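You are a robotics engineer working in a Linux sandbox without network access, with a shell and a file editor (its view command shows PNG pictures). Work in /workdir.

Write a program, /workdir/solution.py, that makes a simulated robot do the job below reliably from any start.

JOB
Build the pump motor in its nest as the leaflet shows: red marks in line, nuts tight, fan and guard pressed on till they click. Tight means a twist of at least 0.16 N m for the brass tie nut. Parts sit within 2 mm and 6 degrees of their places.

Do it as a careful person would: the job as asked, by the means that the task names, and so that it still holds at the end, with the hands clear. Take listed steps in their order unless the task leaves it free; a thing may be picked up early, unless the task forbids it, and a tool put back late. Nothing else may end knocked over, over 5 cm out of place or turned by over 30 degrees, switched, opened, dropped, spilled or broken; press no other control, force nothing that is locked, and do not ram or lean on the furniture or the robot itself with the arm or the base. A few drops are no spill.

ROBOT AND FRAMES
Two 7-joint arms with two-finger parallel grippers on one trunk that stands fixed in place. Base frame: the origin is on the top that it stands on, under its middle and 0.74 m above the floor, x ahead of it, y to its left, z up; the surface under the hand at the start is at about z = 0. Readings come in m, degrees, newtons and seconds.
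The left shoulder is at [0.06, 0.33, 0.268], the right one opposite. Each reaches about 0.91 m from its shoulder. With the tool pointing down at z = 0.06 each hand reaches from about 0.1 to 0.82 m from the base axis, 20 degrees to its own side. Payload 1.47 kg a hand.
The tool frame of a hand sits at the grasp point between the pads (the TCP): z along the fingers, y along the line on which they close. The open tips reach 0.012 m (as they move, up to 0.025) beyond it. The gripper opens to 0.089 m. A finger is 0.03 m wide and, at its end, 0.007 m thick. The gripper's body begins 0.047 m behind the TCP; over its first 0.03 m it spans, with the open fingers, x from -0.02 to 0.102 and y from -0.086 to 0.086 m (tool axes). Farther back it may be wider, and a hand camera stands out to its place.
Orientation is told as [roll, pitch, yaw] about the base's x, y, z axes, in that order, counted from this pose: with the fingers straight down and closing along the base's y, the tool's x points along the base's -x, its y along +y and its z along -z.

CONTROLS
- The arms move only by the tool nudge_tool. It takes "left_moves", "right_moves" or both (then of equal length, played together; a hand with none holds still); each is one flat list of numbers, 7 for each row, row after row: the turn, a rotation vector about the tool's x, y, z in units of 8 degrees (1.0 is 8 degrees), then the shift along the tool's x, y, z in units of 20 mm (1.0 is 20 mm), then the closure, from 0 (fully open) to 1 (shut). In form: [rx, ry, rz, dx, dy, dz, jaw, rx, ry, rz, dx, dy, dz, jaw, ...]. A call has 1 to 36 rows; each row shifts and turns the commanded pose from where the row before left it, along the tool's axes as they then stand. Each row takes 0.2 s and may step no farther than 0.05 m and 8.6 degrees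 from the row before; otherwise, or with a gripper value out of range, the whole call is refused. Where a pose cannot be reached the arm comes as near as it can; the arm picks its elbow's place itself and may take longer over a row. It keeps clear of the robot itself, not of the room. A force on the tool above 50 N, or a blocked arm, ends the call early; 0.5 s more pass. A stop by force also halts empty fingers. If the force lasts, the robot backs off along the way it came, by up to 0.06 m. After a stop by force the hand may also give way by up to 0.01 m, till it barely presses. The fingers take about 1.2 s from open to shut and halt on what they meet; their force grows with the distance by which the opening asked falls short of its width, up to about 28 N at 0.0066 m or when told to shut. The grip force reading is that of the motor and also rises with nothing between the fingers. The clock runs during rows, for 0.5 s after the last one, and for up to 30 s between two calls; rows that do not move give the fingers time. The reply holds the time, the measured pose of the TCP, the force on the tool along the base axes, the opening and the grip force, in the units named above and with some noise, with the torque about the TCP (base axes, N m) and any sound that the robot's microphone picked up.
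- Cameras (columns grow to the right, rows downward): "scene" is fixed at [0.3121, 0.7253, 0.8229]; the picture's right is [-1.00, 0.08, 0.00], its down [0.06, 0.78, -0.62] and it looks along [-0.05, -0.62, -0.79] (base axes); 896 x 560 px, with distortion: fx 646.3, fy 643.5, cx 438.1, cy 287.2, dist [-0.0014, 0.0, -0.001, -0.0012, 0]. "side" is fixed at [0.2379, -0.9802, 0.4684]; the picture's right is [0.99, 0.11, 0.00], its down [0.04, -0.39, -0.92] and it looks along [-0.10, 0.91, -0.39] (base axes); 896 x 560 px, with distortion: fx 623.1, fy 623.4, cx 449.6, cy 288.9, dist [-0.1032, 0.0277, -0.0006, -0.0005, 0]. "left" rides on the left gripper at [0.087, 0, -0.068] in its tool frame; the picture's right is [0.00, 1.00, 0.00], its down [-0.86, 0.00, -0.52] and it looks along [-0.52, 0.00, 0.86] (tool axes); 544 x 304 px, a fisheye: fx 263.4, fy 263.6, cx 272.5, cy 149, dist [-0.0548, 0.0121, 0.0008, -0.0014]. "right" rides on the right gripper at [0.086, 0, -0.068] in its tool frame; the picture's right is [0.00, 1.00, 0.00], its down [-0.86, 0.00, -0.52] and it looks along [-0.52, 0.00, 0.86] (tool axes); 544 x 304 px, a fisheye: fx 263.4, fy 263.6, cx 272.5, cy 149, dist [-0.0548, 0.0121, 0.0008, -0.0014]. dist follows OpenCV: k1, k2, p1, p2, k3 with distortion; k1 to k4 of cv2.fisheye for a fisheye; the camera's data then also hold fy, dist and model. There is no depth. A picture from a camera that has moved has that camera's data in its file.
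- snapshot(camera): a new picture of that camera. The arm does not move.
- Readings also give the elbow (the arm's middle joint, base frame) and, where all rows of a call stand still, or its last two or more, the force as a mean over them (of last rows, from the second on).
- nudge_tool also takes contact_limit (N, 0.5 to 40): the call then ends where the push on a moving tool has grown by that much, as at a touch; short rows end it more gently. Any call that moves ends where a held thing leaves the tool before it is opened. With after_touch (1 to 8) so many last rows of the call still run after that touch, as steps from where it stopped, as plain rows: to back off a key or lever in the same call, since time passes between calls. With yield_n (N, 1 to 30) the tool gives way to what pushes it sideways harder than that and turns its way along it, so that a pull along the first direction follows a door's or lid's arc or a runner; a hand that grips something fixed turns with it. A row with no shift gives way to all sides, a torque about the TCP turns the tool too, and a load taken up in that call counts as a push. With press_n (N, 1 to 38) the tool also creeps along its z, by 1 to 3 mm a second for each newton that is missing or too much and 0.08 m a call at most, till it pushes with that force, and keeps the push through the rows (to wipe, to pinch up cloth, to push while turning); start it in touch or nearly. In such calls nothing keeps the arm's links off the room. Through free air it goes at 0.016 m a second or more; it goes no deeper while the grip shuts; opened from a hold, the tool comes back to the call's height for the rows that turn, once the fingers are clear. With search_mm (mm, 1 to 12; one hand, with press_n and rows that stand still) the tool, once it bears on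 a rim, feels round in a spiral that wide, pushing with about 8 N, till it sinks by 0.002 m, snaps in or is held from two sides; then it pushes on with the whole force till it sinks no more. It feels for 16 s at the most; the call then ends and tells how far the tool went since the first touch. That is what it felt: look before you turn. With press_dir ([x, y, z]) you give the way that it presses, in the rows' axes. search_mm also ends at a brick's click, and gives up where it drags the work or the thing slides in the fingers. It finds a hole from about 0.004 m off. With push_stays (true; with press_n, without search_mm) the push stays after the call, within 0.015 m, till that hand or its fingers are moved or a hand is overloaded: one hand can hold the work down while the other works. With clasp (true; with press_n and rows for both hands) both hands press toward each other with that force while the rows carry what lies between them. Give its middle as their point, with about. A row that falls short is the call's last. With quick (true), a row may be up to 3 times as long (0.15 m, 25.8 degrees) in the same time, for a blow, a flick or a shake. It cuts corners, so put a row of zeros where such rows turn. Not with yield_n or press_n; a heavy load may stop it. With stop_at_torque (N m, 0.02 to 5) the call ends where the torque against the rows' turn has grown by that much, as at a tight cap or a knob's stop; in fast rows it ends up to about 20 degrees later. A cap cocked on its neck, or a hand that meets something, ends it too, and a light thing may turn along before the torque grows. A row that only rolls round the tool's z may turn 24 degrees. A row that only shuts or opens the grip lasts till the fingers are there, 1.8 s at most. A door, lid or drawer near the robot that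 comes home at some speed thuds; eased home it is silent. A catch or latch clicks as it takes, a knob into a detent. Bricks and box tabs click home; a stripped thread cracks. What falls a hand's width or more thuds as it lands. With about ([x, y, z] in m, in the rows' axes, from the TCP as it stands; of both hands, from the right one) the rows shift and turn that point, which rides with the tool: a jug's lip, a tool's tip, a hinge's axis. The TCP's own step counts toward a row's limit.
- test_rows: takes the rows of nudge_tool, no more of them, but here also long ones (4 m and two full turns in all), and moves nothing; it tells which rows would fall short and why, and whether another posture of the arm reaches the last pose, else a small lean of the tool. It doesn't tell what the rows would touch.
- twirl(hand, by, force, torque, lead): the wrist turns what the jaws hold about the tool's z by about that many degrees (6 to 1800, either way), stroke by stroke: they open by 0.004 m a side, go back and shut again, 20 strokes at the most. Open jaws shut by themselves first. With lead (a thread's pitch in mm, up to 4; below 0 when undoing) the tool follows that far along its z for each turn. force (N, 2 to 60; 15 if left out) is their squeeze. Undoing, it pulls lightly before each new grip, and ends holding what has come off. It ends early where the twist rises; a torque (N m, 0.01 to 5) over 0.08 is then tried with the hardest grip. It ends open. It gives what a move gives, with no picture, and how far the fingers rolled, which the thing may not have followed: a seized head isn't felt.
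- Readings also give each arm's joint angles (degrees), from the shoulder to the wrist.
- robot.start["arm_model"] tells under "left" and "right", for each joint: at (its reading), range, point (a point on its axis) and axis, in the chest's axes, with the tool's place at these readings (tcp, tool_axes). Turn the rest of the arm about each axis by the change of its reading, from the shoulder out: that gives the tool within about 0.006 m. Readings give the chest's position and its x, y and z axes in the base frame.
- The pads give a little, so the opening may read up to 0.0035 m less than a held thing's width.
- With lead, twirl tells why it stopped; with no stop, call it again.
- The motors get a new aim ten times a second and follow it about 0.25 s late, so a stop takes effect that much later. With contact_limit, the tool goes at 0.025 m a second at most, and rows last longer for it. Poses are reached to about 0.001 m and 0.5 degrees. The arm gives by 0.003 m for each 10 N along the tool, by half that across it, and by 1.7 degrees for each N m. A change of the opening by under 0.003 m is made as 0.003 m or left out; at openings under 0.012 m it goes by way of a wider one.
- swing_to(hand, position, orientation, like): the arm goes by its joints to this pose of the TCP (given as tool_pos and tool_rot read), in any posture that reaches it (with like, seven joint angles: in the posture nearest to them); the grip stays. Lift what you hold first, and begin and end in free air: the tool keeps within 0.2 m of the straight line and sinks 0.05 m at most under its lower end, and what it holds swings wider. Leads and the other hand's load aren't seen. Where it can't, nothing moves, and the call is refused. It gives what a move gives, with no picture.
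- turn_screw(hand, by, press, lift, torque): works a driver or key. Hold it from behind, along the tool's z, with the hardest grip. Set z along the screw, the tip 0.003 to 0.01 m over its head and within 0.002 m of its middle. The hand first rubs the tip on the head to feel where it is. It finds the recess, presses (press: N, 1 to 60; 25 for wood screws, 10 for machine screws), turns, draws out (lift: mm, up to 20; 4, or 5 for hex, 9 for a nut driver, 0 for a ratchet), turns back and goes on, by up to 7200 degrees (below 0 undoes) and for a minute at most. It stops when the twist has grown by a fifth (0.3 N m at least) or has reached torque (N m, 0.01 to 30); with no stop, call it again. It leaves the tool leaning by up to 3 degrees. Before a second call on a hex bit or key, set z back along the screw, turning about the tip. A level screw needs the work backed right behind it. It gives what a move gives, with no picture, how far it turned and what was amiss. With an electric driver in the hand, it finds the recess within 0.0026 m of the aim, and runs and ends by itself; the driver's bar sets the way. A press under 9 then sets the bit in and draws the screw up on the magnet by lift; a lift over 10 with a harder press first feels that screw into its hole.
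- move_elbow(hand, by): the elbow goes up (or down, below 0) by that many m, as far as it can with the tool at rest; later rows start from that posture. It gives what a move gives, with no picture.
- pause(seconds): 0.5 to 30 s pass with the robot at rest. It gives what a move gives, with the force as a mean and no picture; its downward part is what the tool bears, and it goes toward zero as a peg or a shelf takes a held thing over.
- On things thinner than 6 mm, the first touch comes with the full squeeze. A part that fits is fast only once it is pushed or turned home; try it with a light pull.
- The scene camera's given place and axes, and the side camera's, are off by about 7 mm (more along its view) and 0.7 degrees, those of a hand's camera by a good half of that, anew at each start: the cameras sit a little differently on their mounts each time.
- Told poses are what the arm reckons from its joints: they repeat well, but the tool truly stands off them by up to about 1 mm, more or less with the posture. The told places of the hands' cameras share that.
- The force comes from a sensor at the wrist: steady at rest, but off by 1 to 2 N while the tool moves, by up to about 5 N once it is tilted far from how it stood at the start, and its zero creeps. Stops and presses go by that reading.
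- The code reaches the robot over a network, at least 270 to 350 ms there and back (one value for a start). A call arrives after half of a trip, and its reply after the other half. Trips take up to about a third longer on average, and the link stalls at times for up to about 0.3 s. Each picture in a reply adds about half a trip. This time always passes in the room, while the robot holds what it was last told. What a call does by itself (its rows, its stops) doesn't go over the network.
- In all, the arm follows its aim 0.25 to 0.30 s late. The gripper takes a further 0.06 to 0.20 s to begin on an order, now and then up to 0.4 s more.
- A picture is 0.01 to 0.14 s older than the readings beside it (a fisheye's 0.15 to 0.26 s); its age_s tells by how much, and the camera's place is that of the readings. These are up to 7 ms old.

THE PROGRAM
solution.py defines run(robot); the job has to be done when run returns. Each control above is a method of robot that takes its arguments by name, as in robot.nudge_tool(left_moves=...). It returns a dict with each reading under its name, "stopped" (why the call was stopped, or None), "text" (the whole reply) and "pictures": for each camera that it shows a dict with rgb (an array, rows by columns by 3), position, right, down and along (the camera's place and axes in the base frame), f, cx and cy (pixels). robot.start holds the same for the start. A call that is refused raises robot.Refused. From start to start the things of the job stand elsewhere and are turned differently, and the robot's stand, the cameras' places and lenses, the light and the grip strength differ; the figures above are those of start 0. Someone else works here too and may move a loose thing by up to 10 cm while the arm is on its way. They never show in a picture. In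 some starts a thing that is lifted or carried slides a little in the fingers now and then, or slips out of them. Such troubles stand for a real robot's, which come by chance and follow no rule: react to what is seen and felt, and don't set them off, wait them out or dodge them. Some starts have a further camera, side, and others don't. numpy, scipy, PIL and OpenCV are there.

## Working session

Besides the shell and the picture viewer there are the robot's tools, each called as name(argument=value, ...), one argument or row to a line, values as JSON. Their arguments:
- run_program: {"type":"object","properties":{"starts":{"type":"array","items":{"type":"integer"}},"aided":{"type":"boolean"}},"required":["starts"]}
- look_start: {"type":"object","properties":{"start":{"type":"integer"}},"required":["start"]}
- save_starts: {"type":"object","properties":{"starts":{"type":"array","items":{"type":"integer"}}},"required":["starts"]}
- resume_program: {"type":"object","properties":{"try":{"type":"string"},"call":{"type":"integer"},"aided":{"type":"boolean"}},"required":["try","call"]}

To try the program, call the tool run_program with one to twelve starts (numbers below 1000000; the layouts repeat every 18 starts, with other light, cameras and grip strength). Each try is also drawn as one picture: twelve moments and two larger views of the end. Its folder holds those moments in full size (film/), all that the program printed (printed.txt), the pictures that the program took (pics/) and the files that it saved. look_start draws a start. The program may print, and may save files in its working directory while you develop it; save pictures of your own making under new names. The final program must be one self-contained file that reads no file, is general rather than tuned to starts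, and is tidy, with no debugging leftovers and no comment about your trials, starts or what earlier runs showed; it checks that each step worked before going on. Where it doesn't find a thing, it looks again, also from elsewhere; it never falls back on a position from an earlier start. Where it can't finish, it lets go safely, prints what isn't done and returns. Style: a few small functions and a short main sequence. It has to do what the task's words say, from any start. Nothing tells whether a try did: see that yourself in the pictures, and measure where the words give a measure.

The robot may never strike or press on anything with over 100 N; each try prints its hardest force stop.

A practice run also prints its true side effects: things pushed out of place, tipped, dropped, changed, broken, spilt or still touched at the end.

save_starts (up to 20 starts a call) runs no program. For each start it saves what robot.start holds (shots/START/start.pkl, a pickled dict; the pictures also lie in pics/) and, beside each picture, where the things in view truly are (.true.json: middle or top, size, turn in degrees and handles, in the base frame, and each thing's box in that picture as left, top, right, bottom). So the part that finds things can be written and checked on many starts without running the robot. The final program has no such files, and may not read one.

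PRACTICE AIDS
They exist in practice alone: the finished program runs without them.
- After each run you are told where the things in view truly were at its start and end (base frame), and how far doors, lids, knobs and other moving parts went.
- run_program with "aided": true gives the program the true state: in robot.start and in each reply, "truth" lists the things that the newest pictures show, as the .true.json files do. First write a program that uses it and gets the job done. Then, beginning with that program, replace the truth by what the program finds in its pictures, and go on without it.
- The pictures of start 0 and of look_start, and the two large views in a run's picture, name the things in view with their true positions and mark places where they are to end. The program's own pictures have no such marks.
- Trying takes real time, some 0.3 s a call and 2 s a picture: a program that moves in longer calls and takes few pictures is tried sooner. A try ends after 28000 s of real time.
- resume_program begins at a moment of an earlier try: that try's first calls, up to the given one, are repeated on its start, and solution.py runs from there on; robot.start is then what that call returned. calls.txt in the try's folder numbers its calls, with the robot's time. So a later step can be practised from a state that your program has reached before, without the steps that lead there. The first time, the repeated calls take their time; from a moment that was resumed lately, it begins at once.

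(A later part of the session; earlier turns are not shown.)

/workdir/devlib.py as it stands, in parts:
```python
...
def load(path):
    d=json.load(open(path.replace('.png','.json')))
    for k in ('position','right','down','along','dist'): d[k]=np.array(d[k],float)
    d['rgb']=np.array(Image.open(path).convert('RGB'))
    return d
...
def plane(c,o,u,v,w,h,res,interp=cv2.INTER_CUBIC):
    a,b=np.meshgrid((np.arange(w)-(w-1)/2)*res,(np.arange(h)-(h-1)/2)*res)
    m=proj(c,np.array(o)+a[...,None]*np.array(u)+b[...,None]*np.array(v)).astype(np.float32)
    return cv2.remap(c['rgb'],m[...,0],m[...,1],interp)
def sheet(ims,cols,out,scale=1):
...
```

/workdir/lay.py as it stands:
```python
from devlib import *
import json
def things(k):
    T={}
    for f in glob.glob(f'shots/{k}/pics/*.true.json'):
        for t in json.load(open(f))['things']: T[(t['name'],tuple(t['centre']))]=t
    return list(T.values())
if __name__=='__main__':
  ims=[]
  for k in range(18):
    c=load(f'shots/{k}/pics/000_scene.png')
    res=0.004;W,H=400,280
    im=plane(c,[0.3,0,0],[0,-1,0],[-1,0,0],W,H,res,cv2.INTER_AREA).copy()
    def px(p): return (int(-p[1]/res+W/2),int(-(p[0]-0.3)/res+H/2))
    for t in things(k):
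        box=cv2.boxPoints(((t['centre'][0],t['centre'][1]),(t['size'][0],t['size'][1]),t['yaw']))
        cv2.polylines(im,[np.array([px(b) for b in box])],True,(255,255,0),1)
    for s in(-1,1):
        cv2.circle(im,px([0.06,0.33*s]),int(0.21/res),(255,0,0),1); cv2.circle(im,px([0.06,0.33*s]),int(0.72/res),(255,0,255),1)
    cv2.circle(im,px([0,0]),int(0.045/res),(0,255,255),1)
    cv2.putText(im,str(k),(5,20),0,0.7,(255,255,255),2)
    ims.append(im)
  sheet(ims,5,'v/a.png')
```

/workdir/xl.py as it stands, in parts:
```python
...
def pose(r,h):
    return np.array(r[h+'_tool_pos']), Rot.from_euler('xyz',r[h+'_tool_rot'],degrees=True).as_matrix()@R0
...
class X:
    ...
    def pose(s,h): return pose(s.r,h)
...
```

View /workdir/v/a.png

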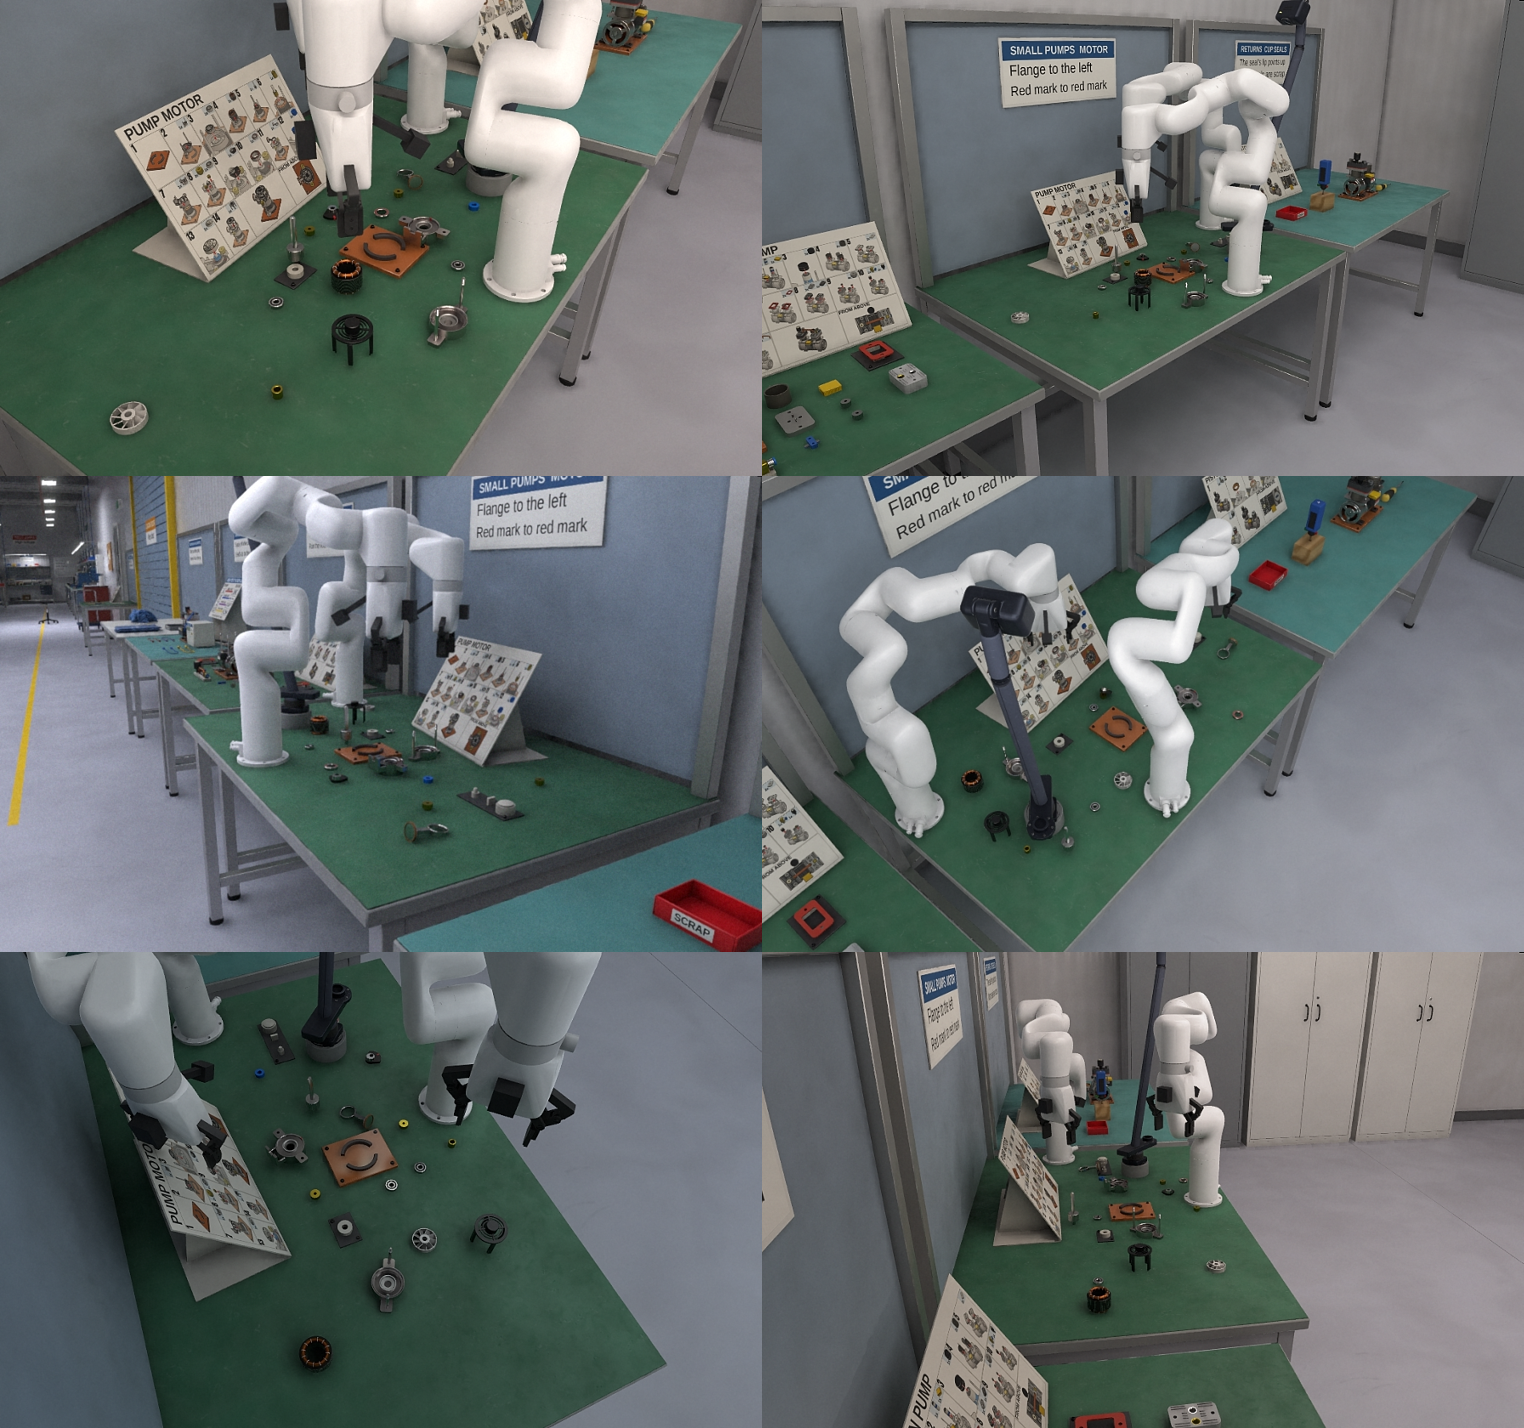

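```bash
cd /workdir; ls runs/005_start0/my | grep png | tr '\n' ' '; python - <<'E'
from devlib import *
from xl import *
import glob
for f in sorted(glob.glob('runs/005_start0/my/*.png')):
    c=load(f); r=c.get('read')
    if r: print(f.split('/')[-1],c['position'].round(2),c['along'].round(2),r['left_tool_pos'],r['left_tool_rot'],r['left_finger_gap'])
E
```

```text
g_180_0.png g_90_0.5.png g_90_0.png g_90_1.png near_0.3.png near_0.6.png near_0.8.png near_0.png near_1.png own_180_0.png own_90_0.5.png own_90_0.png own_90_1.png sc0.png sc180.png sc90.png g_180_0.png [ 0.28 -0.22  0.36] [-0.    1.    0.04] [0.2803, 0.0504, 0.3006] [0.0, -0.1, -180.0] 0.0888
g_90_0.5.png [ 0.28 -0.22  0.36] [-0.    1.    0.04] [0.28, 0.0499, 0.3003] [-0.1, 0.0, 90.2] 0.0448
g_90_0.png [ 0.28 -0.22  0.36] [-0.    1.    0.04] [0.28, 0.0499, 0.3003] [-0.1, 0.0, 90.2] 0.0888
g_90_1.png [ 0.28 -0.22  0.36] [-0.    1.    0.04] [0.28, 0.0499, 0.3003] [-0.1, 0.0, 90.2] 0.0
near_0.3.png [ 0.28 -0.22  0.36] [0.   1.   0.04] [0.2795, -0.0491, 0.3485] [0.0, 0.3, 89.8] 0.062
near_0.6.png [ 0.28 -0.22  0.36] [0.   1.   0.04] [0.2795, -0.0491, 0.3485] [0.0, 0.2, 89.8] 0.036
near_0.8.png [ 0.28 -0.22  0.36] [0.   1.   0.04] [0.2795, -0.0492, 0.3483] [0.0, 0.4, 89.8] 0.018
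near_0.png [ 0.28 -0.22  0.36] [-0.    1.    0.04] [0.2795, -0.0491, 0.3488] [0.0, 0.1, 89.8] 0.0888
near_1.png [ 0.28 -0.22  0.36] [0.   1.   0.04] [0.2795, -0.049, 0.3486] [0.0, 0.2, 89.8] 0.0
own_180_0.png [0.37 0.05 0.37] [-0.52 -0.   -0.85] [0.2803, 0.0504, 0.3006] [0.0, -0.1, -180.0] 0.0888
own_90_0.5.png [ 0.28 -0.04  0.37] [-0.    0.52 -0.86] [0.28, 0.0499, 0.3003] [-0.1, 0.0, 90.2] 0.0448
own_90_0.png [ 0.28 -0.04  0.37] [-0.    0.52 -0.86] [0.28, 0.0499, 0.3003] [-0.1, 0.0, 90.2] 0.0888
own_90_1.png [ 0.28 -0.04  0.37] [-0.    0.52 -0.86] [0.28, 0.0499, 0.3003] [-0.1, 0.0, 90.2] 0.0
sc0.png [0.31 0.73 0.82] [-0.05 -0.62 -0.79] [0.2802, 0.0502, 0.2995] [0.0, -0.1, -179.9] 0.0888
sc180.png [0.31 0.73 0.82] [-0.05 -0.62 -0.79] [0.2803, 0.0504, 0.3006] [0.0, -0.1, -180.0] 0.0888
sc90.png [0.31 0.73 0.82] [-0.05 -0.62 -0.79] [0.28, 0.0499, 0.3003] [-0.1, 0.0, 90.2] 0.0
```

```bash
cd /workdir; python - <<'E'
from devlib import *
from xl import *
ims=[]
for n,ax in [('g_180_0',0),('g_90_0',1),('g_90_0.5',1),('g_90_1',1)]:
    c=load(f'runs/005_start0/my/{n}.png'); p,R=pose(c['read'],'left')
    res=0.0005;W,H=480,480
    im=plane(c,p+R@[0,0,-0.09],R[:,ax],R[:,2],W,H,res).astype(float); im=(255*(im/255)**0.6).astype(np.uint8)
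    for a in np.arange(-0.12,0.121,0.02):
        u=int(a/res+W/2); cv2.line(im,(u,0),(u,H),(255,255,0) if abs(a)<1e-6 else (0,120,255),1); cv2.putText(im,f'{a*1000:.0f}',(u+1,12),0,0.35,(255,0,0),1)
    for a in np.arange(-0.2,0.03,0.02):
        v=int((a+0.09)/res+H/2); cv2.line(im,(0,v),(W,v),(255,255,0) if abs(a)<1e-6 else (0,120,255),1); cv2.putText(im,f'{a*1000:.0f}',(2,v-2),0,0.35,(255,0,0),1)
    ims.append(im)
sheet(ims,4,'v/a.png')
E
```

```text
(no output)
```

View /workdir/v/a.png

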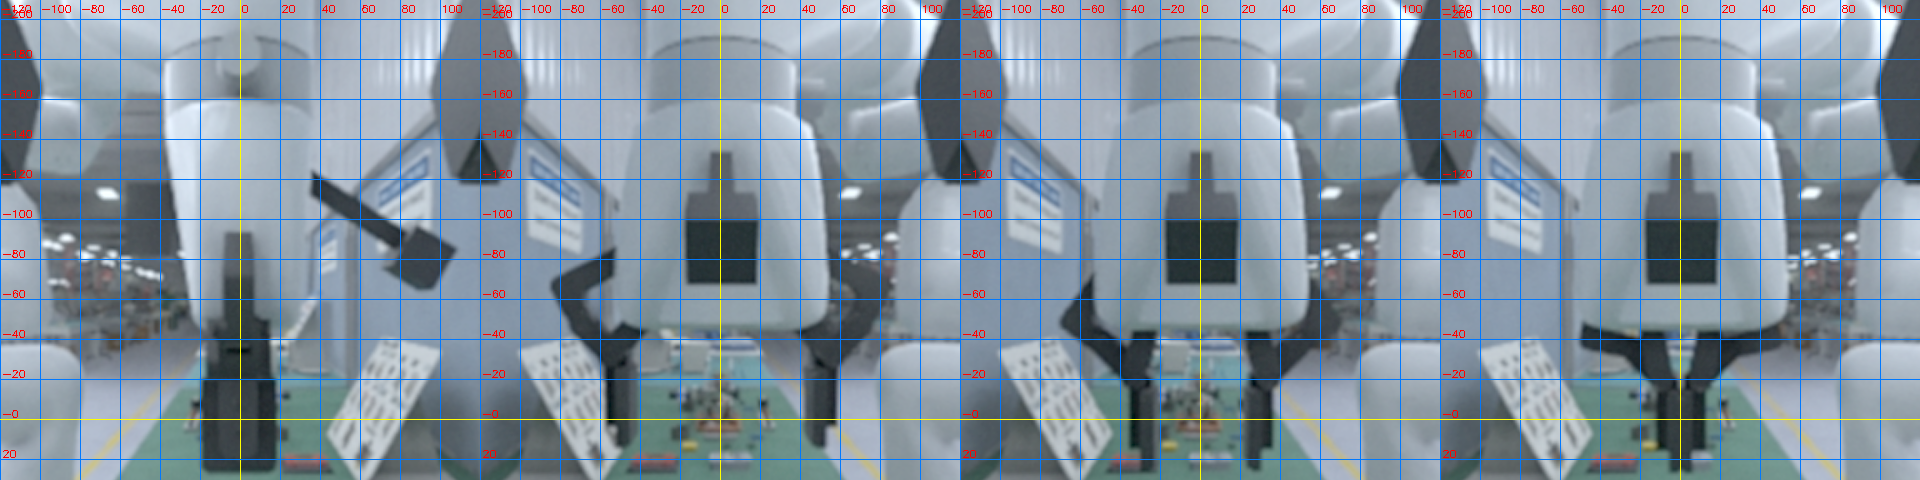

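```bash
cd /workdir; mkdir -p src; cat > src/p0_head.py <<'E'
"""Builds the pump motor in its nest, part by part, as the leaflet shows."""
import itertools
from dataclasses import dataclass, field

import cv2
import numpy as np
from scipy.spatial.transform import Rotation

MM = 0.001
UP = np.array([0.0, 0.0, 1.0])


class Trouble(Exception):
    """A step that could not be done."""


# ---------------------------------------------------------------- geometry

def turn(axis, degrees):
    """The rotation by so many degrees about a unit axis."""
    return cv2.Rodrigues(np.radians(degrees) * np.asarray(axis, float))[0]


def wrap(degrees, period=360.0):
    return (degrees + period / 2) % period - period / 2


def direction(degrees):
    return np.array([np.cos(np.radians(degrees)), np.sin(np.radians(degrees)), 0.0])


def bearing(vector):
    return float(np.degrees(np.arctan2(vector[1], vector[0])))


def apart(a, b):
    """The distance of two points as seen from above."""
    return float(np.hypot(a[0] - b[0], a[1] - b[1]))


def frame(position=(0, 0, 0), axes=np.eye(3)):
    pose = np.eye(4)
    pose[:3, :3], pose[:3, 3] = axes, position
    return pose


def upright(position, yaw=0.0):
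    return frame(position, turn(UP, yaw))


def shifted(pose, shift):
    return frame(pose[:3, 3] + shift, pose[:3, :3])


def carry(pose, points):
    """Points of a frame, told in the frame that the pose is given in."""
    return np.asarray(points, float) @ pose[:3, :3].T + pose[:3, 3]


def yaw_of(pose):
    return bearing(pose[:3, 0])


def tilt_of(pose):
    return float(np.degrees(np.arccos(np.clip(pose[2, 2], -1, 1))))


def tool_pose(position, heading, pitch=0.0):
    """Fingers down, the camera toward the heading, the fingers pitched toward the camera."""
    return frame(position, turn(UP, heading) @ turn([0, 1, 0], -pitch) @ np.diag([1.0, -1.0, -1.0]))

E
python - <<'E'
from devlib import *
from lay import things
N={0:(.275,.025),1:(.265,-.165),2:(.285,.19),3:(.275,.195),4:(.22,.095),5:(.275,.195),6:(.25,-.115),7:(.27,-.165),8:(.27,-.185),9:(.25,.03),10:(.27,-.195),11:(.2,.19),12:(.24,-.145),13:(.275,.185),14:(.18,.2),15:(.21,-.2),16:(.33,-.21),17:(.265,-.045)}
for k in range(18):
    o=[]
    for cam in('scene','side','left','right'):
        c=load(f'shots/{k}/pics/000_{cam}.png')
        im=plane(c,[*N[k],0.008],[1,0,0],[0,1,0],20,20,0.004,cv2.INTER_LINEAR).reshape(-1,3)
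        big=plane(c,[*N[k],0.0],[1,0,0],[0,1,0],100,100,0.005,cv2.INTER_LINEAR).reshape(-1,3).astype(float)
        g=big[(big[:,1]>big[:,0]*1.15)&(big[:,1]>big[:,2]*1.02)]
        o.append(f"{np.median(im,0).astype(int)}{np.median(g,0).astype(int) if len(g)>50 else '-'}")
    print(k,*o)
E
```

```text
0 [123  73  46][55 86 68] [110  68  44][60 90 75] [120  72  46][50 80 64] [0 0 0][48 83 72]
1 [132 114 106][53 79 66] [109  64  39][45 71 54] [0 0 0][49 76 57] [99 62 38][42 71 57]
2 [130  71  41][54 82 60] [104  63  39][51 76 59] [97 53 31][41 63 46] [92 64 41][60 88 69]
3 [140  79  49][62 93 66] [101  61  39][50 74 56] [115  70  45][55 90 70] [0 0 0][70 95 72]
4 [152  88  56][ 66 101  76] [171 126 107][ 87 104  80] [151  91  56][ 64 102  79] [0 0 0][56 85 58]
5 [122  71  46][52 83 65] [95 60 48][59 89 73] [118  68  47][56 86 68] [46 31 25][71 96 81]
6 [118  69  46][56 83 64] [110  65  41][55 84 66] [0 0 0][56 94 77] [0 0 0][53 82 64]
7 [113  71  48][61 93 71] [130  78  49][59 93 70] [0 0 0][57 84 60] [0 0 0][53 80 59]
8 [120  73  48][59 92 74] [126  78  53][57 90 69] [0 0 0][ 64 103  79] [141  84  54][62 98 79]
9 [156 101  77][ 78 113  98] [128  73  48][52 81 67] [99 80 57][ 74 119  96] [0 0 0][ 80 121 101]
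10 [92 65 53][50 75 65] [93 62 45][53 80 69] [0 0 0][57 85 72] [57 45 34][47 78 64]
11 [133 105  96][55 79 66] [134 142 147][40 66 55] [90 56 38][38 62 51] [0 0 0][44 70 58]
12 [118  73  54][61 85 68] [118  72  45][57 82 62] [0 0 0][55 84 65] [115  71  44][52 75 55]
13 [104  74  57][41 64 52] [87 55 35][46 73 60] [90 55 34][37 62 47] [0 0 0][69 96 83]
14 [150  86  74][ 89 110  91] [107  62  39][43 68 52] [0 0 0][62 94 72] [0 0 0][52 78 63]
15 [152 130 122][65 98 85] [117  91  62][56 93 77] [0 0 0][49 81 64] [106  73  48][50 83 65]
16 [116  71  46][49 80 62] [97 65 49][48 80 67] [131  80  58][58 88 71] [93 61 38][49 75 57]
17 [121  69  44][59 88 70] [135  80  51][56 86 66] [0 0 0][62 93 72] [148  88  55][ 67 100  81]
```

```bash
cd /workdir; cat > src/p1_view.py <<'E'

# ---------------------------------------------------------------- pictures

class View:
    """A picture with its lens and place. `fix` corrects the told place of the camera."""

    def __init__(self, picture, fix=np.eye(4), tool=None, gap=None):
        self.picture, self.tool = picture, tool
        self.rgb = np.asarray(picture["rgb"], np.float32)
        axes = np.array([picture["right"], picture["down"], picture["along"]], float).T
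        self.told = frame(picture["position"], Rotation.from_matrix(axes).as_matrix())
        self.pose = self.told @ fix
        self.usable = np.zeros(self.rgb.shape[:2], np.float32)
        self.usable[2:-2, 2:-2] = 1
        if tool is not None:
            for corners in finger_boxes(gap):
                outline = cv2.convexHull(self.pixels(carry(tool, corners)).astype(np.int32))
                cv2.fillConvexPoly(self.usable, outline, 0)
                cv2.polylines(self.usable, [outline], True, 0, 5)

    @property
    def eye(self):
        return self.pose[:3, 3]

    def pixels(self, points, pose=None):
        pose = self.pose if pose is None else pose
        x, y, z = np.moveaxis((points - pose[:3, 3]) @ pose[:3, :3], -1, 0)
        lens, k = self.picture, self.picture["dist"]
        off = np.hypot(x, y) + 1e-12
        angle = np.arctan2(off, z)
        if lens["model"] == "fisheye":
            t = np.minimum(angle, 1.5)
            scale = t * np.polyval([*k[3::-1], 1], t * t) / off
            x, y = x * scale, y * scale
        else:
            scale = np.tan(np.minimum(angle, 0.85)) / off
            x, y = x * scale, y * scale
            r2 = x * x + y * y
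            gain = 1 + r2 * (k[0] + r2 * (k[1] + r2 * k[4]))
            x, y = (x * gain + 2 * k[2] * x * y + k[3] * (r2 + 2 * x * x),
                    y * gain + 2 * k[3] * x * y + k[2] * (r2 + 2 * y * y))
        return np.stack([lens["f"] * x + lens["cx"], lens["fy"] * y + lens["cy"]], -1)


def sample(image, pixels, how=cv2.INTER_LINEAR):
    """The image's values at pixel places of any shape; zero outside it."""
    flat = pixels.reshape(-1, 2).astype(np.float32)
    padded = np.concatenate([flat, np.zeros((-len(flat) % 256, 2), np.float32)]).reshape(-1, 256, 2)
    values = cv2.remap(image, padded, None, how).reshape(-1, *image.shape[2:])
    return values[:len(flat)].reshape(*pixels.shape[:-1], *image.shape[2:])


def grid(middle, half, step):
    """Points of a level square, indexed by x and then y."""
    steps = np.arange(-round(half / step), round(half / step) + 1) * step
    x, y = np.meshgrid(steps, steps, indexing="ij")
    return np.asarray(middle) + np.stack([x, y, 0 * x], -1)


def redness(rgb):
    """Above zero on the orange nest, below it on the green bench."""
    return (rgb[..., 0] - rgb[..., 1]) / (rgb[..., 0] + rgb[..., 1] + 20)


def spot_nest(views):
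    """The nest's rough pose, with x toward the wall, or None."""
    step = 5 * MM
    points = grid([0.3, 0, 8 * MM], 0.55, step)
    layers = []
    for view in views:
        pixels = view.pixels(points)
        layers.append(np.clip(sample(redness(view.rgb) * view.usable, pixels) / 0.1, -1, 1))
    best = (0.0, None)
    for yaw in range(-88, 90, 4):
        x, y, _ = np.moveaxis(np.abs(grid([0, 0, 0], 0.11, step) @ turn(UP, yaw)), -1, 0)
        beyond = np.maximum(x - 65 * MM, y - 52 * MM)
        inside, around = (beyond < 0) & (np.hypot(x, y) > 40 * MM), (beyond > 0) & (beyond < 18 * MM)
        kernel = (inside / inside.sum() - around / around.sum()).astype(np.float32) / 2
        score = sum(np.maximum(cv2.filter2D(layer, -1, kernel), 0) ** 3 for layer in layers)
        peak = np.unravel_index(score.argmax(), score.shape)
        if score[peak] > best[0]:
            best = (score[peak], upright(points[peak] * [1, 1, 0], yaw))
    return best

E
cat > src/p3_arm.py <<'E'

# ---------------------------------------------------------------- hand and arm

WIDEST = 0.089
CAMERA = np.array([0.087, 0.0, -0.068])
TOLD_ZERO = np.diag([-1.0, 1.0, -1.0])


def tip_reach(gap):
    """How far the fingertips stand beyond the TCP at an opening; they swing on 57 mm links."""
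    return 0.0253 - 0.057 + np.sqrt(0.057 ** 2 - (gap / 2 - 0.0085) ** 2)


def finger_boxes(gap):
    """The corners of boxes round the pads and the links behind them, in the tool frame."""
    tip, half = tip_reach(gap), gap / 2
    boxes = [((-15.5, 15.5), (0, 7.5), (-40, 0.5)), ((-10, 10), (0, 14), (-45, -9)), ((-10, 10), (0, 45), (-70, -42))]
    return [np.array([(x * MM, side * (half + y * MM), tip + z * MM) for x, y, z in itertools.product(*box)])
            for side in (1, -1) for box in boxes]


def hand_balls(gap):
    """Balls (x, y, z, radius) that fill out the hand, in the tool frame."""
    finger = [(x, 3.5, z, 4) for x in (-11.5, -4, 4, 11.5) for z in (-4, -14, -28)]
    finger += [(0, 7, -16, 7), (0, 7, -30, 9), (0, 18, -48, 12), (0, 36, -66, 13)]
    body = [(0, y, -70, 26) for y in (-27, 0, 27)] + [(0, y, -120, 37) for y in (-18, 18)]
    body += [(0, 0, -170, 42), (0, 0, -230, 48), (58, 0, -102, 12), (89, 0, -81, 20)]
    finger = np.array(finger) * MM + [0, gap / 2, tip_reach(gap), 0]
    return np.concatenate([finger, finger * [1, -1, 1, 1], np.array(body) * MM])


def moved_balls(pose, balls):
    return np.column_stack([carry(pose, balls[:, :3]), balls[:, 3]])


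class Arm:
    """One arm: its readings, its kinematics and its plain moves."""

    def __init__(self, cell, name):
        self.cell, self.name = cell, name
        start = cell.robot.start
        model = start["arm_model"][name]
        chest = frame(start["chest position"], np.array(start["chest axes"]).T)
        self.at, self.limits = np.array(model["at"]), np.array(model["range"])
        self.points, self.axes = carry(chest, model["point"]), np.array(model["axis"]) @ chest[:3, :3].T
        self.tool = chest @ frame(model["tcp"], np.array(model["tool_axes"]).T)
        self.shoulder = self.points[0]
        self.side = np.sign(self.shoulder[1])
        self.asked_gap = WIDEST
        self.fix = np.eye(4)
        self.load = np.zeros((0, 4))
        self.parked = False

    def read(self, what):
        return self.cell.reading[f"{self.name}_{what}"]

    @property
    def pose(self):
        turned = Rotation.from_euler("xyz", self.read("tool_rot"), degrees=True)
        return frame(self.read("tool_pos"), turned.as_matrix() @ TOLD_ZERO)

    @property
    def joints(self):
        return np.array(self.read("joint angles"))

    @property
    def gap(self):
        return self.read("finger_gap")

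    def chain(self, joints):
        """The tool's pose, and each joint's point and axis, at these joint angles."""
        moved, points, axes = np.eye(4), [], []
        for point, axis, change in zip(self.points, self.axes, joints - self.at):
            points.append(carry(moved, point))
            axes.append(moved[:3, :3] @ axis)
            turned = turn(axis, change)
            moved = moved @ frame(point - turned @ point, turned)
        return moved @ self.tool, np.array(points), np.array(axes)

    def posture(self, pose):
        """Joint angles for a pose, with the elbow as upright as can be, or None."""
        toward, sense = bearing(pose[:3, 3] - self.shoulder), np.sign(self.axes[0, 2])
        joints = np.array([sense * toward, 0, 0, 120, 0, 60, sense * wrap(toward - yaw_of(pose))])
        free = [0, 1, 3, 4, 5, 6]
        for swivel in (0, 30, -30, 55, -55):
            joints[2] = swivel
            for _ in range(25):
                tool, points, axes = self.chain(joints)
                miss = np.r_[pose[:3, 3] - tool[:3, 3], 0.3 * cv2.Rodrigues(pose[:3, :3] @ tool[:3, :3].T)[0][:, 0]]
                if np.linalg.norm(miss) < 0.3 * MM:
                    break
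                slopes = np.c_[np.cross(axes, tool[:3, 3] - points), 0.3 * axes][free]
                step = np.degrees(np.linalg.solve(slopes @ slopes.T + 1e-4 * np.eye(6), slopes @ miss))
                joints[free] += step * min(1.0, 30 / np.abs(step).max())
            else:
                return None
            joints[6] = wrap(joints[6])
            spare = np.minimum(joints - self.limits[:, 0], self.limits[:, 1] - joints)
            if np.all(spare > [5, 5, 5, 4, 85, 5, 10]) and joints[3] > 40 and joints[5] > 8:
                return joints
            if joints[3] < 165:
                return None
        return None

    def balls(self, joints, gap, load):
        """Balls that fill out the hand with its load, and balls for the links."""
        tool, points, _ = self.chain(joints)
        shoulder, elbow, wrist = points[1], points[3], points[5]
        links = [(*(a + t * (b - a)), 0.065) for a, b in ((shoulder, elbow), (elbow, wrist)) for t in (0.33, 0.66, 1)]
        return moved_balls(tool, np.concatenate([hand_balls(gap), load])), np.array(links)

    def swing(self, pose, joints):
        told = Rotation.from_matrix(pose[:3, :3] @ TOLD_ZERO).as_euler("xyz", degrees=True)
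        self.parked = False
        return self.cell.call("swing_to", hand=self.name, position=pose[:3, 3].tolist(),
                              orientation=told.tolist(), like=joints.tolist())

    def rows(self, pose, step=0.04):
        """Rows for a straight move from where the tool is."""
        start = self.pose
        shift = pose[:3, 3] - start[:3, 3]
        spin = np.degrees(cv2.Rodrigues(start[:3, :3].T @ pose[:3, :3])[0][:, 0])
        count = int(np.clip(np.ceil(np.linalg.norm(shift) / step), max(1, np.ceil(np.linalg.norm(spin) / 8)), 30))
        rows, axes = [], start[:3, :3]
        for _ in range(count):
            rows += [*(spin / count / 8), *(axes.T @ shift / count / 0.02), self.closure]
            axes = axes @ turn(spin / count, 1)
        return [float(value) for value in rows]

    @property
    def closure(self):
        return float(np.clip(1 - self.asked_gap / WIDEST, 0, 1))

    def still(self, count):
        return [0.0, 0.0, 0.0, 0.0, 0.0, 0.0, self.closure] * count

    def nudge(self, rows, **options):
        return self.cell.call("nudge_tool", **{f"{self.name}_moves": rows}, **options)

    def move(self, pose, step=0.04, rest=0, **options):
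        return self.nudge(self.rows(pose, step) + self.still(rest), **options)

    def rise(self, height, step=0.04, **options):
        return self.move(shifted(self.pose, height * UP), step, **options)

    def open_to(self, gap):
        self.asked_gap = min(gap, WIDEST)
        return self.nudge(self.still(3))

    def look(self):
        picture = self.cell.robot.snapshot(camera=self.name)["pictures"][self.name]
        return View(picture, self.fix, self.pose, self.gap)

E
cat > build.sh <<'E'
cat /workdir/src/p*.py > /workdir/prog.py
E
sh build.sh; cat > t_nest.py <<'E'
from prog import *
import pickle,time
from lay import things
class Rb: pass
class C: pass
for k in range(18):
    s=pickle.load(open(f'shots/{k}/start.pkl','rb'))
    t=time.time()
    V={n:View(p) for n,p in s['pictures'].items()}
    o=[]
    for names in (('scene','side','left','right'),('scene','left','right'),('left','right')):
        sc,N=spot_nest([V[n] for n in names]); o.append(f'{sc:.2f} {N[:2,3].round(3)} {yaw_of(N):.0f}')
    L=[t for t in things(k) if 'motor leaflet' in t['name']][0]
    sc,N=spot_nest(V.values())
    print(k,*o,'leaflet',carry(np.linalg.inv(N),L['centre']).round(2),round(L['yaw']-yaw_of(N)),f'{time.time()-t:.1f}')
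c=C(); c.robot=Rb(); c.robot.start=s; c.reading=s
for h in('left','right'):
    a=Arm(c,h); print(a.chain(a.joints)[0].round(3)-a.pose.round(3))
    for r in (0.1,0.15,0.18,0.21,0.4,0.7,0.8):
      for pitch in(0,-20,20):
        t=time.time(); q=a.posture(tool_pose(a.shoulder*[1,1,0]+r*direction(20)+[0,0,0.03],50,pitch)); print(h,r,pitch,None if q is None else q.round(),f'{time.time()-t:.3f}')
E
python t_nest.py
```

```text
0 0.45 [0.275 0.045] 88 0.39 [0.275 0.04 ] 0 0.13 [0.265 0.04 ] 0 leaflet [ 0.1  -0.32  0.13] -165 3.2
1 0.63 [ 0.255 -0.16 ] 0 0.37 [ 0.26 -0.16] 0 0.26 [ 0.275 -0.155] -88 leaflet [ 0.33 -0.06  0.13] -89 3.4
2 0.43 [0.285 0.205] -44 0.37 [0.285 0.205] -44 0.29 [0.285 0.205] -44 leaflet [0.32 0.04 0.13] -87 3.9
3 0.69 [0.28 0.2 ] -44 0.58 [0.285 0.205] -44 0.32 [0.285 0.2  ] -48 leaflet [ 0.32 -0.05  0.13] -90 3.8
4 0.54 [0.215 0.09 ] 0 0.51 [0.215 0.09 ] 0 0.22 [0.23  0.085] -88 leaflet [0.32 0.01 0.13] -74 4.1
5 0.52 [0.26 0.22] 40 0.43 [0.285 0.2  ] -44 0.29 [0.285 0.2  ] -44 leaflet [ 0.09 -0.33  0.13] -172 3.7
6 0.55 [ 0.255 -0.115] 0 0.38 [ 0.25  -0.115] 0 0.12 [ 0.275 -0.115] -88 leaflet [0.34 0.07 0.13] -82 3.8
7 0.69 [ 0.26  -0.155] 0 0.32 [ 0.27  -0.145] 0 0.07 [ 0.555 -0.275] 88 leaflet [0.34 0.02 0.13] -91 3.9
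8 0.79 [ 0.27 -0.16] 0 0.46 [ 0.27 -0.16] 0 0.25 [ 0.275 -0.16 ] -88 leaflet [ 0.31 -0.02  0.13] -100 3.9
9 0.81 [0.255 0.035] 0 0.47 [0.25  0.025] 0 0.16 [0.27 0.04] 88 leaflet [ 0.34 -0.01  0.13] -87 4.0
10 0.38 [ 0.29  -0.195] -44 0.36 [ 0.29  -0.195] -44 0.17 [ 0.295 -0.195] -48 leaflet [0.04 0.31 0.13] -10 3.8
11 0.63 [0.21  0.195] 0 0.61 [0.21  0.195] 0 0.29 [0.23  0.185] 88 leaflet [0.33 0.08 0.13] -84 3.9
12 0.37 [ 0.245 -0.16 ] 0 0.36 [ 0.24 -0.16] 0 0.22 [ 0.27 -0.17] -88 leaflet [ 0.31 -0.05  0.13] -91 3.7
13 0.65 [0.285 0.195] -44 0.50 [0.285 0.195] -44 0.21 [0.29 0.2 ] -44 leaflet [ 0.32 -0.04  0.13] -86 4.0
14 0.56 [0.205 0.19 ] 0 0.24 [0.185 0.185] 0 0.05 [0.465 0.02 ] 88 leaflet [ 0.3  -0.02  0.13] -87 4.1
15 0.49 [ 0.21  -0.215] 0 0.48 [ 0.21  -0.215] 0 0.30 [ 0.21  -0.225] 0 leaflet [ 0.32 -0.05  0.13] -84 3.8
16 0.41 [ 0.3  -0.21] 44 0.32 [ 0.31 -0.21] 44 0.24 [ 0.3  -0.21] 44 leaflet [0.29 0.   0.13] -85 3.8
17 0.87 [ 0.25 -0.07] 0 0.51 [ 0.26 -0.04] 0 0.33 [ 0.255 -0.065] 0 leaflet [ 0.35 -0.    0.13] -92 3.7
[[ 0.    -0.001 -0.001 -0.001]
 [-0.001  0.     0.     0.   ]
 [ 0.001  0.     0.     0.   ]
 [ 0.     0.     0.     0.   ]]
left 0.1 0 None 0.005
left 0.1 -20 None 0.005
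left 0.1 20 None 0.004
left 0.15 0 None 0.005
left 0.15 -20 [-28. -23.   0. 177.  10.  46.  13.] 0.001
left 0.15 20 None 0.005
left 0.18 0 None 0.005
left 0.18 -20 [-27. -16.   0. 171.  11.  44.  14.] 0.001
left 0.18 20 None 0.004
left 0.21 0 None 0.004
left 0.21 -20 [-26. -10.   0. 165.  11.  44.  14.] 0.001
left 0.21 20 None 0.006
left 0.4 0 [-20.  10.   0. 144.  -0.  27.  30.] 0.001
left 0.4 -20 [-24.  19.   0. 126.  11.  53.  18.] 0.001
left 0.4 20 [-25.   8.   0. 150. -67.   9.  91.] 0.001
left 0.7 0 [-20.  62.   0.  55.  -0.  63.  30.] 0.001
left 0.7 -20 None 0.004
left 0.7 20 [-18.  49.   0.  84. -20.  31.  48.] 0.001
left 0.8 0 None 0.005
left 0.8 -20 None 0.006
left 0.8 20 None 0.007
[[ 0.    -0.     0.001  0.   ]
 [-0.     0.    -0.001  0.   ]
 [-0.001 -0.001  0.     0.   ]
 [ 0.     0.     0.     0.   ]]
right 0.1 0 None 0.006
right 0.1 -20 None 0.006
right 0.1 20 None 0.006
right 0.15 0 None 0.007
right 0.15 -20 [ 28. -23.   0. 177. -10.  46. -13.] 0.001
right 0.15 20 None 0.005
right 0.18 0 None 0.005
right 0.18 -20 [ 27. -16.   0. 171. -11.  44. -14.] 0.001
right 0.18 20 None 0.004
right 0.21 0 None 0.004
right 0.21 -20 [ 26. -10.   0. 165. -11.  44. -14.] 0.001
right 0.21 20 None 0.006
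right 0.4 0 [ 20.  10.   0. 144.   0.  27. -30.] 0.001
right 0.4 -20 [ 24.  19.   0. 126. -11.  53. -18.] 0.001
right 0.4 20 [ 25.   8.   0. 151.  67.   9. -91.] 0.001
right 0.7 0 [ 20.  62.   0.  55.   0.  63. -30.] 0.001
right 0.7 -20 None 0.004
right 0.7 20 [ 18.  49.   0.  85.  20.  31. -48.] 0.001
right 0.8 0 None 0.005
right 0.8 -20 None 0.005
right 0.8 20 None 0.005
```

```bash
cd /workdir; python - <<'E'
import re
s=open('src/p3_arm.py').read()
a=s.index('    def posture(self, pose):'); b=s.index('    def balls(self')
s=s[:a]+'''    def solve(self, pose, joints):
        """Joint angles for a pose, from a first guess whose third joint stays; or None."""
        free = [0, 1, 3, 4, 5, 6]
        for _ in range(20):
            tool, points, axes = self.chain(joints)
            miss = np.r_[pose[:3, 3] - tool[:3, 3], 0.3 * cv2.Rodrigues(pose[:3, :3] @ tool[:3, :3].T)[0][:, 0]]
            if np.linalg.norm(miss) < 0.3 * MM:
                return wrap(joints - self.limits.mean(1)) + self.limits.mean(1)
            slopes = np.c_[np.cross(axes, tool[:3, 3] - points), 0.3 * axes][free]
            step = np.degrees(np.linalg.solve(slopes @ slopes.T + 1e-5 * np.eye(6), slopes @ miss))
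            joints[free] += step * min(1.0, 25 / np.abs(step).max())
        return None

    def posture(self, pose):
        """Joint angles for a pose, well within their ranges and with the elbow high; or None."""
        if np.linalg.norm(carry(pose, [0, 0, -0.247]) - self.shoulder) > 0.71:
            return None
        toward, sense = bearing(pose[:3, 3] - self.shoulder), np.sign(self.axes[0, 2])
        roll = sense * wrap(toward - yaw_of(pose))
        for swivel in (0, 25, -25):
            joints = self.solve(pose, np.array([sense * toward - swivel, 0, swivel, 120, 0, 60, roll]))
            if joints is not None:
                spare = np.minimum(joints - self.limits[:, 0], self.limits[:, 1] - joints)
                if np.all(spare > [5, 5, 5, 3, 85, 5, 10]) and joints[3] > 42:
                    return joints
        return None

'''+s[b:]
open('src/p3_arm.py','w').write(s)
E
sh build.sh; cat > /tmp/t.py <<'E'
import sys; sys.path.insert(0,'/workdir')
from prog import *
import pickle,time
class C: pass
s=pickle.load(open(f'shots/0/start.pkl','rb'))
c=C(); c.robot=C(); c.robot.start=s; c.reading=s
a=Arm(c,'right')
for r in (0.15,0.18,0.2):
  for sw in (0,25,50,75):
    for j5 in (0,60,-60):
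      q=a.solve(tool_pose(a.shoulder*[1,1,0]+r*direction(20)+[0,0,0.03],20,0),np.array([20.-sw,0,sw,140,j5,30,0])); print(r,sw,j5,None if q is None else q.round())
for z,pitches in((0.03,(-30,-20,-10,0,10,20,30)),(0.087,(20,)),(0.29,(31,))):
  for pitch in pitches:
    print('z',z,'pitch',pitch)
    for hd in (0,45,90,135,160):
        print('  ',hd,''.join('.' if a.posture(tool_pose(a.shoulder*[1,1,0]+r*direction(20)+[0,0,z],20+hd,pitch)) is None else '#' for r in np.arange(0.08,0.86,0.02)))
E
python /tmp/t.py
```

```text
0.15 0 0 [ 20. -58.   0. 194.  -0.  44.   0.]
0.15 0 60 [ 20. -58.   0. 194.  -0.  44.   0.]
0.15 0 -60 [ 20. -58.   0. 194.  -0.  44.   0.]
0.15 25 0 [ 15. -58.  25. 193.  30.  46. -12.]
0.15 25 60 [ 15. -58.  25. 193.  30.  46. -12.]
0.15 25 -60 [ 15. -58.  25. 193.  30.  46. -12.]
0.15 50 0 [  6. -61.  50. 191.  55.  55. -24.]
0.15 50 60 [  6. -61.  50. 191.  55.  55. -24.]
0.15 50 -60 [  6. -61.  50. 191.  55.  55. -24.]
0.15 75 0 [ -6. -79.  75. 188.  77.  77. -34.]
0.15 75 60 [ -6. -79.  75. 188.  77.  77. -34.]
0.15 75 -60 [ -6. -79.  75. 188.  77.  77. -34.]
0.18 0 0 [ 20. -38.   0. 187.  -0.  31.   0.]
0.18 0 60 [ 20. -38.   0. 187.   0.  31.   0.]
0.18 0 -60 [ 20. -38.   0. 187.  -0.  31.   0.]
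0.18 25 0 [  9. -38.  25. 186.  29.  33. -15.]
0.18 25 60 [  9. -38.  25. 186.  29.  33. -15.]
0.18 25 -60 [  9. -38.  25. 186.  29.  33. -15.]
0.18 50 0 [ -5. -44.  50. 184.  53.  41. -29.]
0.18 50 60 [ -5. -44.  50. 184.  53.  41. -29.]
0.18 50 -60 [ -5. -44.  50. 184.  53.  41. -29.]
0.18 75 0 [-21. -66.  75. 181.  75.  66. -42.]
0.18 75 60 [-21. -66.  75. 181.  75.  66. -42.]
0.18 75 -60 [-21. -66.  75. 181.  75.  66. -42.]
0.2 0 0 [ 20. -29.   0. 183.  -0.  26.   0.]
0.2 0 60 [ 20. -29.   0. 183.  -0.  26.   0.]
0.2 0 -60 [ 20. -29.   0. 183.  -0.  26.   0.]
0.2 25 0 [  6. -30.  25. 182.  27.  28. -15.]
0.2 25 60 [  6. -30.  25. 182.  27.  28. -15.]
0.2 25 -60 [  6. -30.  25. 182.  27.  28. -15.]
0.2 50 0 [-10. -36.  50. 180.  50.  36. -30.]
0.2 50 60 [-10. -36.  50. 180.  50.  36. -30.]
0.2 50 -60 [-10. -36.  50. 180.  50.  36. -30.]
0.2 75 0 [-28. -58.  75. 177.  73.  59. -44.]
0.2 75 60 [-28. -58.  75. 177.  73.  59. -44.]
0.2 75 -60 [-28. -58.  75. 177.  73.  59. -44.]
z 0.03 pitch -30
   0 .#########################.............
   45 ..#########################............
   90 .....##########################........
   135 .........###########################...
   160 .......................##############..
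z 0.03 pitch -20
   0 ...#########################...........
   45 ....#########################..........
   90 ......##########################.......
   135 ........###########################....
   160 .............#######################...
z 0.03 pitch -10
   0 .....#########################.........
   45 ......########################.........
   90 .......#########################.......
   135 ........#########################......
   160 .........#########################.....
z 0.03 pitch 0
   0 ........########################.......
   45 ........########################.......
   90 ........########################.......
   135 ........########################.......
   160 ........########################.......
z 0.03 pitch 10
   0 .........#########################.....
   45 ........#########################......
   90 .......#########################.......
   135 ......########################.........
   160 ......#####.##################.........
z 0.03 pitch 20
   0 ............########################...
   45 ........###########################....
   90 ......##########################.......
   135 ....#########################..........
   160 ...###.......###############...........
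z 0.03 pitch 30
   0 .............#########################.
   45 .........###########################...
   90 .....##########################........
   135 ..#########################............
   160 ............##############.............
z 0.087 pitch 20
   0 ...........#########################...
   45 .........##########################....
   90 .....###########################.......
   135 ...##########################..........
   160 ..########....##############...........
z 0.29 pitch 31
   0 ....################################...
   45 ##################################.....
   90 #############################..........
   135 ########################...............
   160 #############.#########................
```

```bash
cd /workdir; python - <<'E'
from devlib import *
ims=[]
for k,cam,ax in [(0,'side',0),(3,'side',0),(13,'scene',0),(16,'scene',1)]:
    c=load(f'shots/{k}/pics/000_{cam}.png'); print(c['position'])
    res=0.0015;W,H=300,560
    u=np.eye(3)[ax]
    im=plane(c,[0,0,0.38],u,[0,0,-1],W,H,res).astype(float); im=(255*(im/255)**0.6).astype(np.uint8)
    for a in np.arange(-0.2,0.21,0.05):
        x=int(a/res+W/2); cv2.line(im,(x,0),(x,H),(255,255,0) if abs(a)<1e-6 else (0,120,255),1); cv2.putText(im,f'{a*1000:.0f}',(x+1,12),0,0.35,(255,0,0),1)
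    for a in np.arange(0,0.8,0.1):
        v=int(-(a-0.38)/res+H/2); cv2.line(im,(0,v),(W,v),(0,120,255),1); cv2.putText(im,f'{a*1000:.0f}',(2,v-2),0,0.35,(255,0,0),1)
    ims.append(im)
sheet(ims,4,'v/a.png',1.3)
E
```

```text
[ 0.2379 -0.9802  0.4684]
[1.5989 1.2421 0.7827]
[0.8501 0.4341 0.9102]
[-0.9187 -0.1454  1.4897]
```

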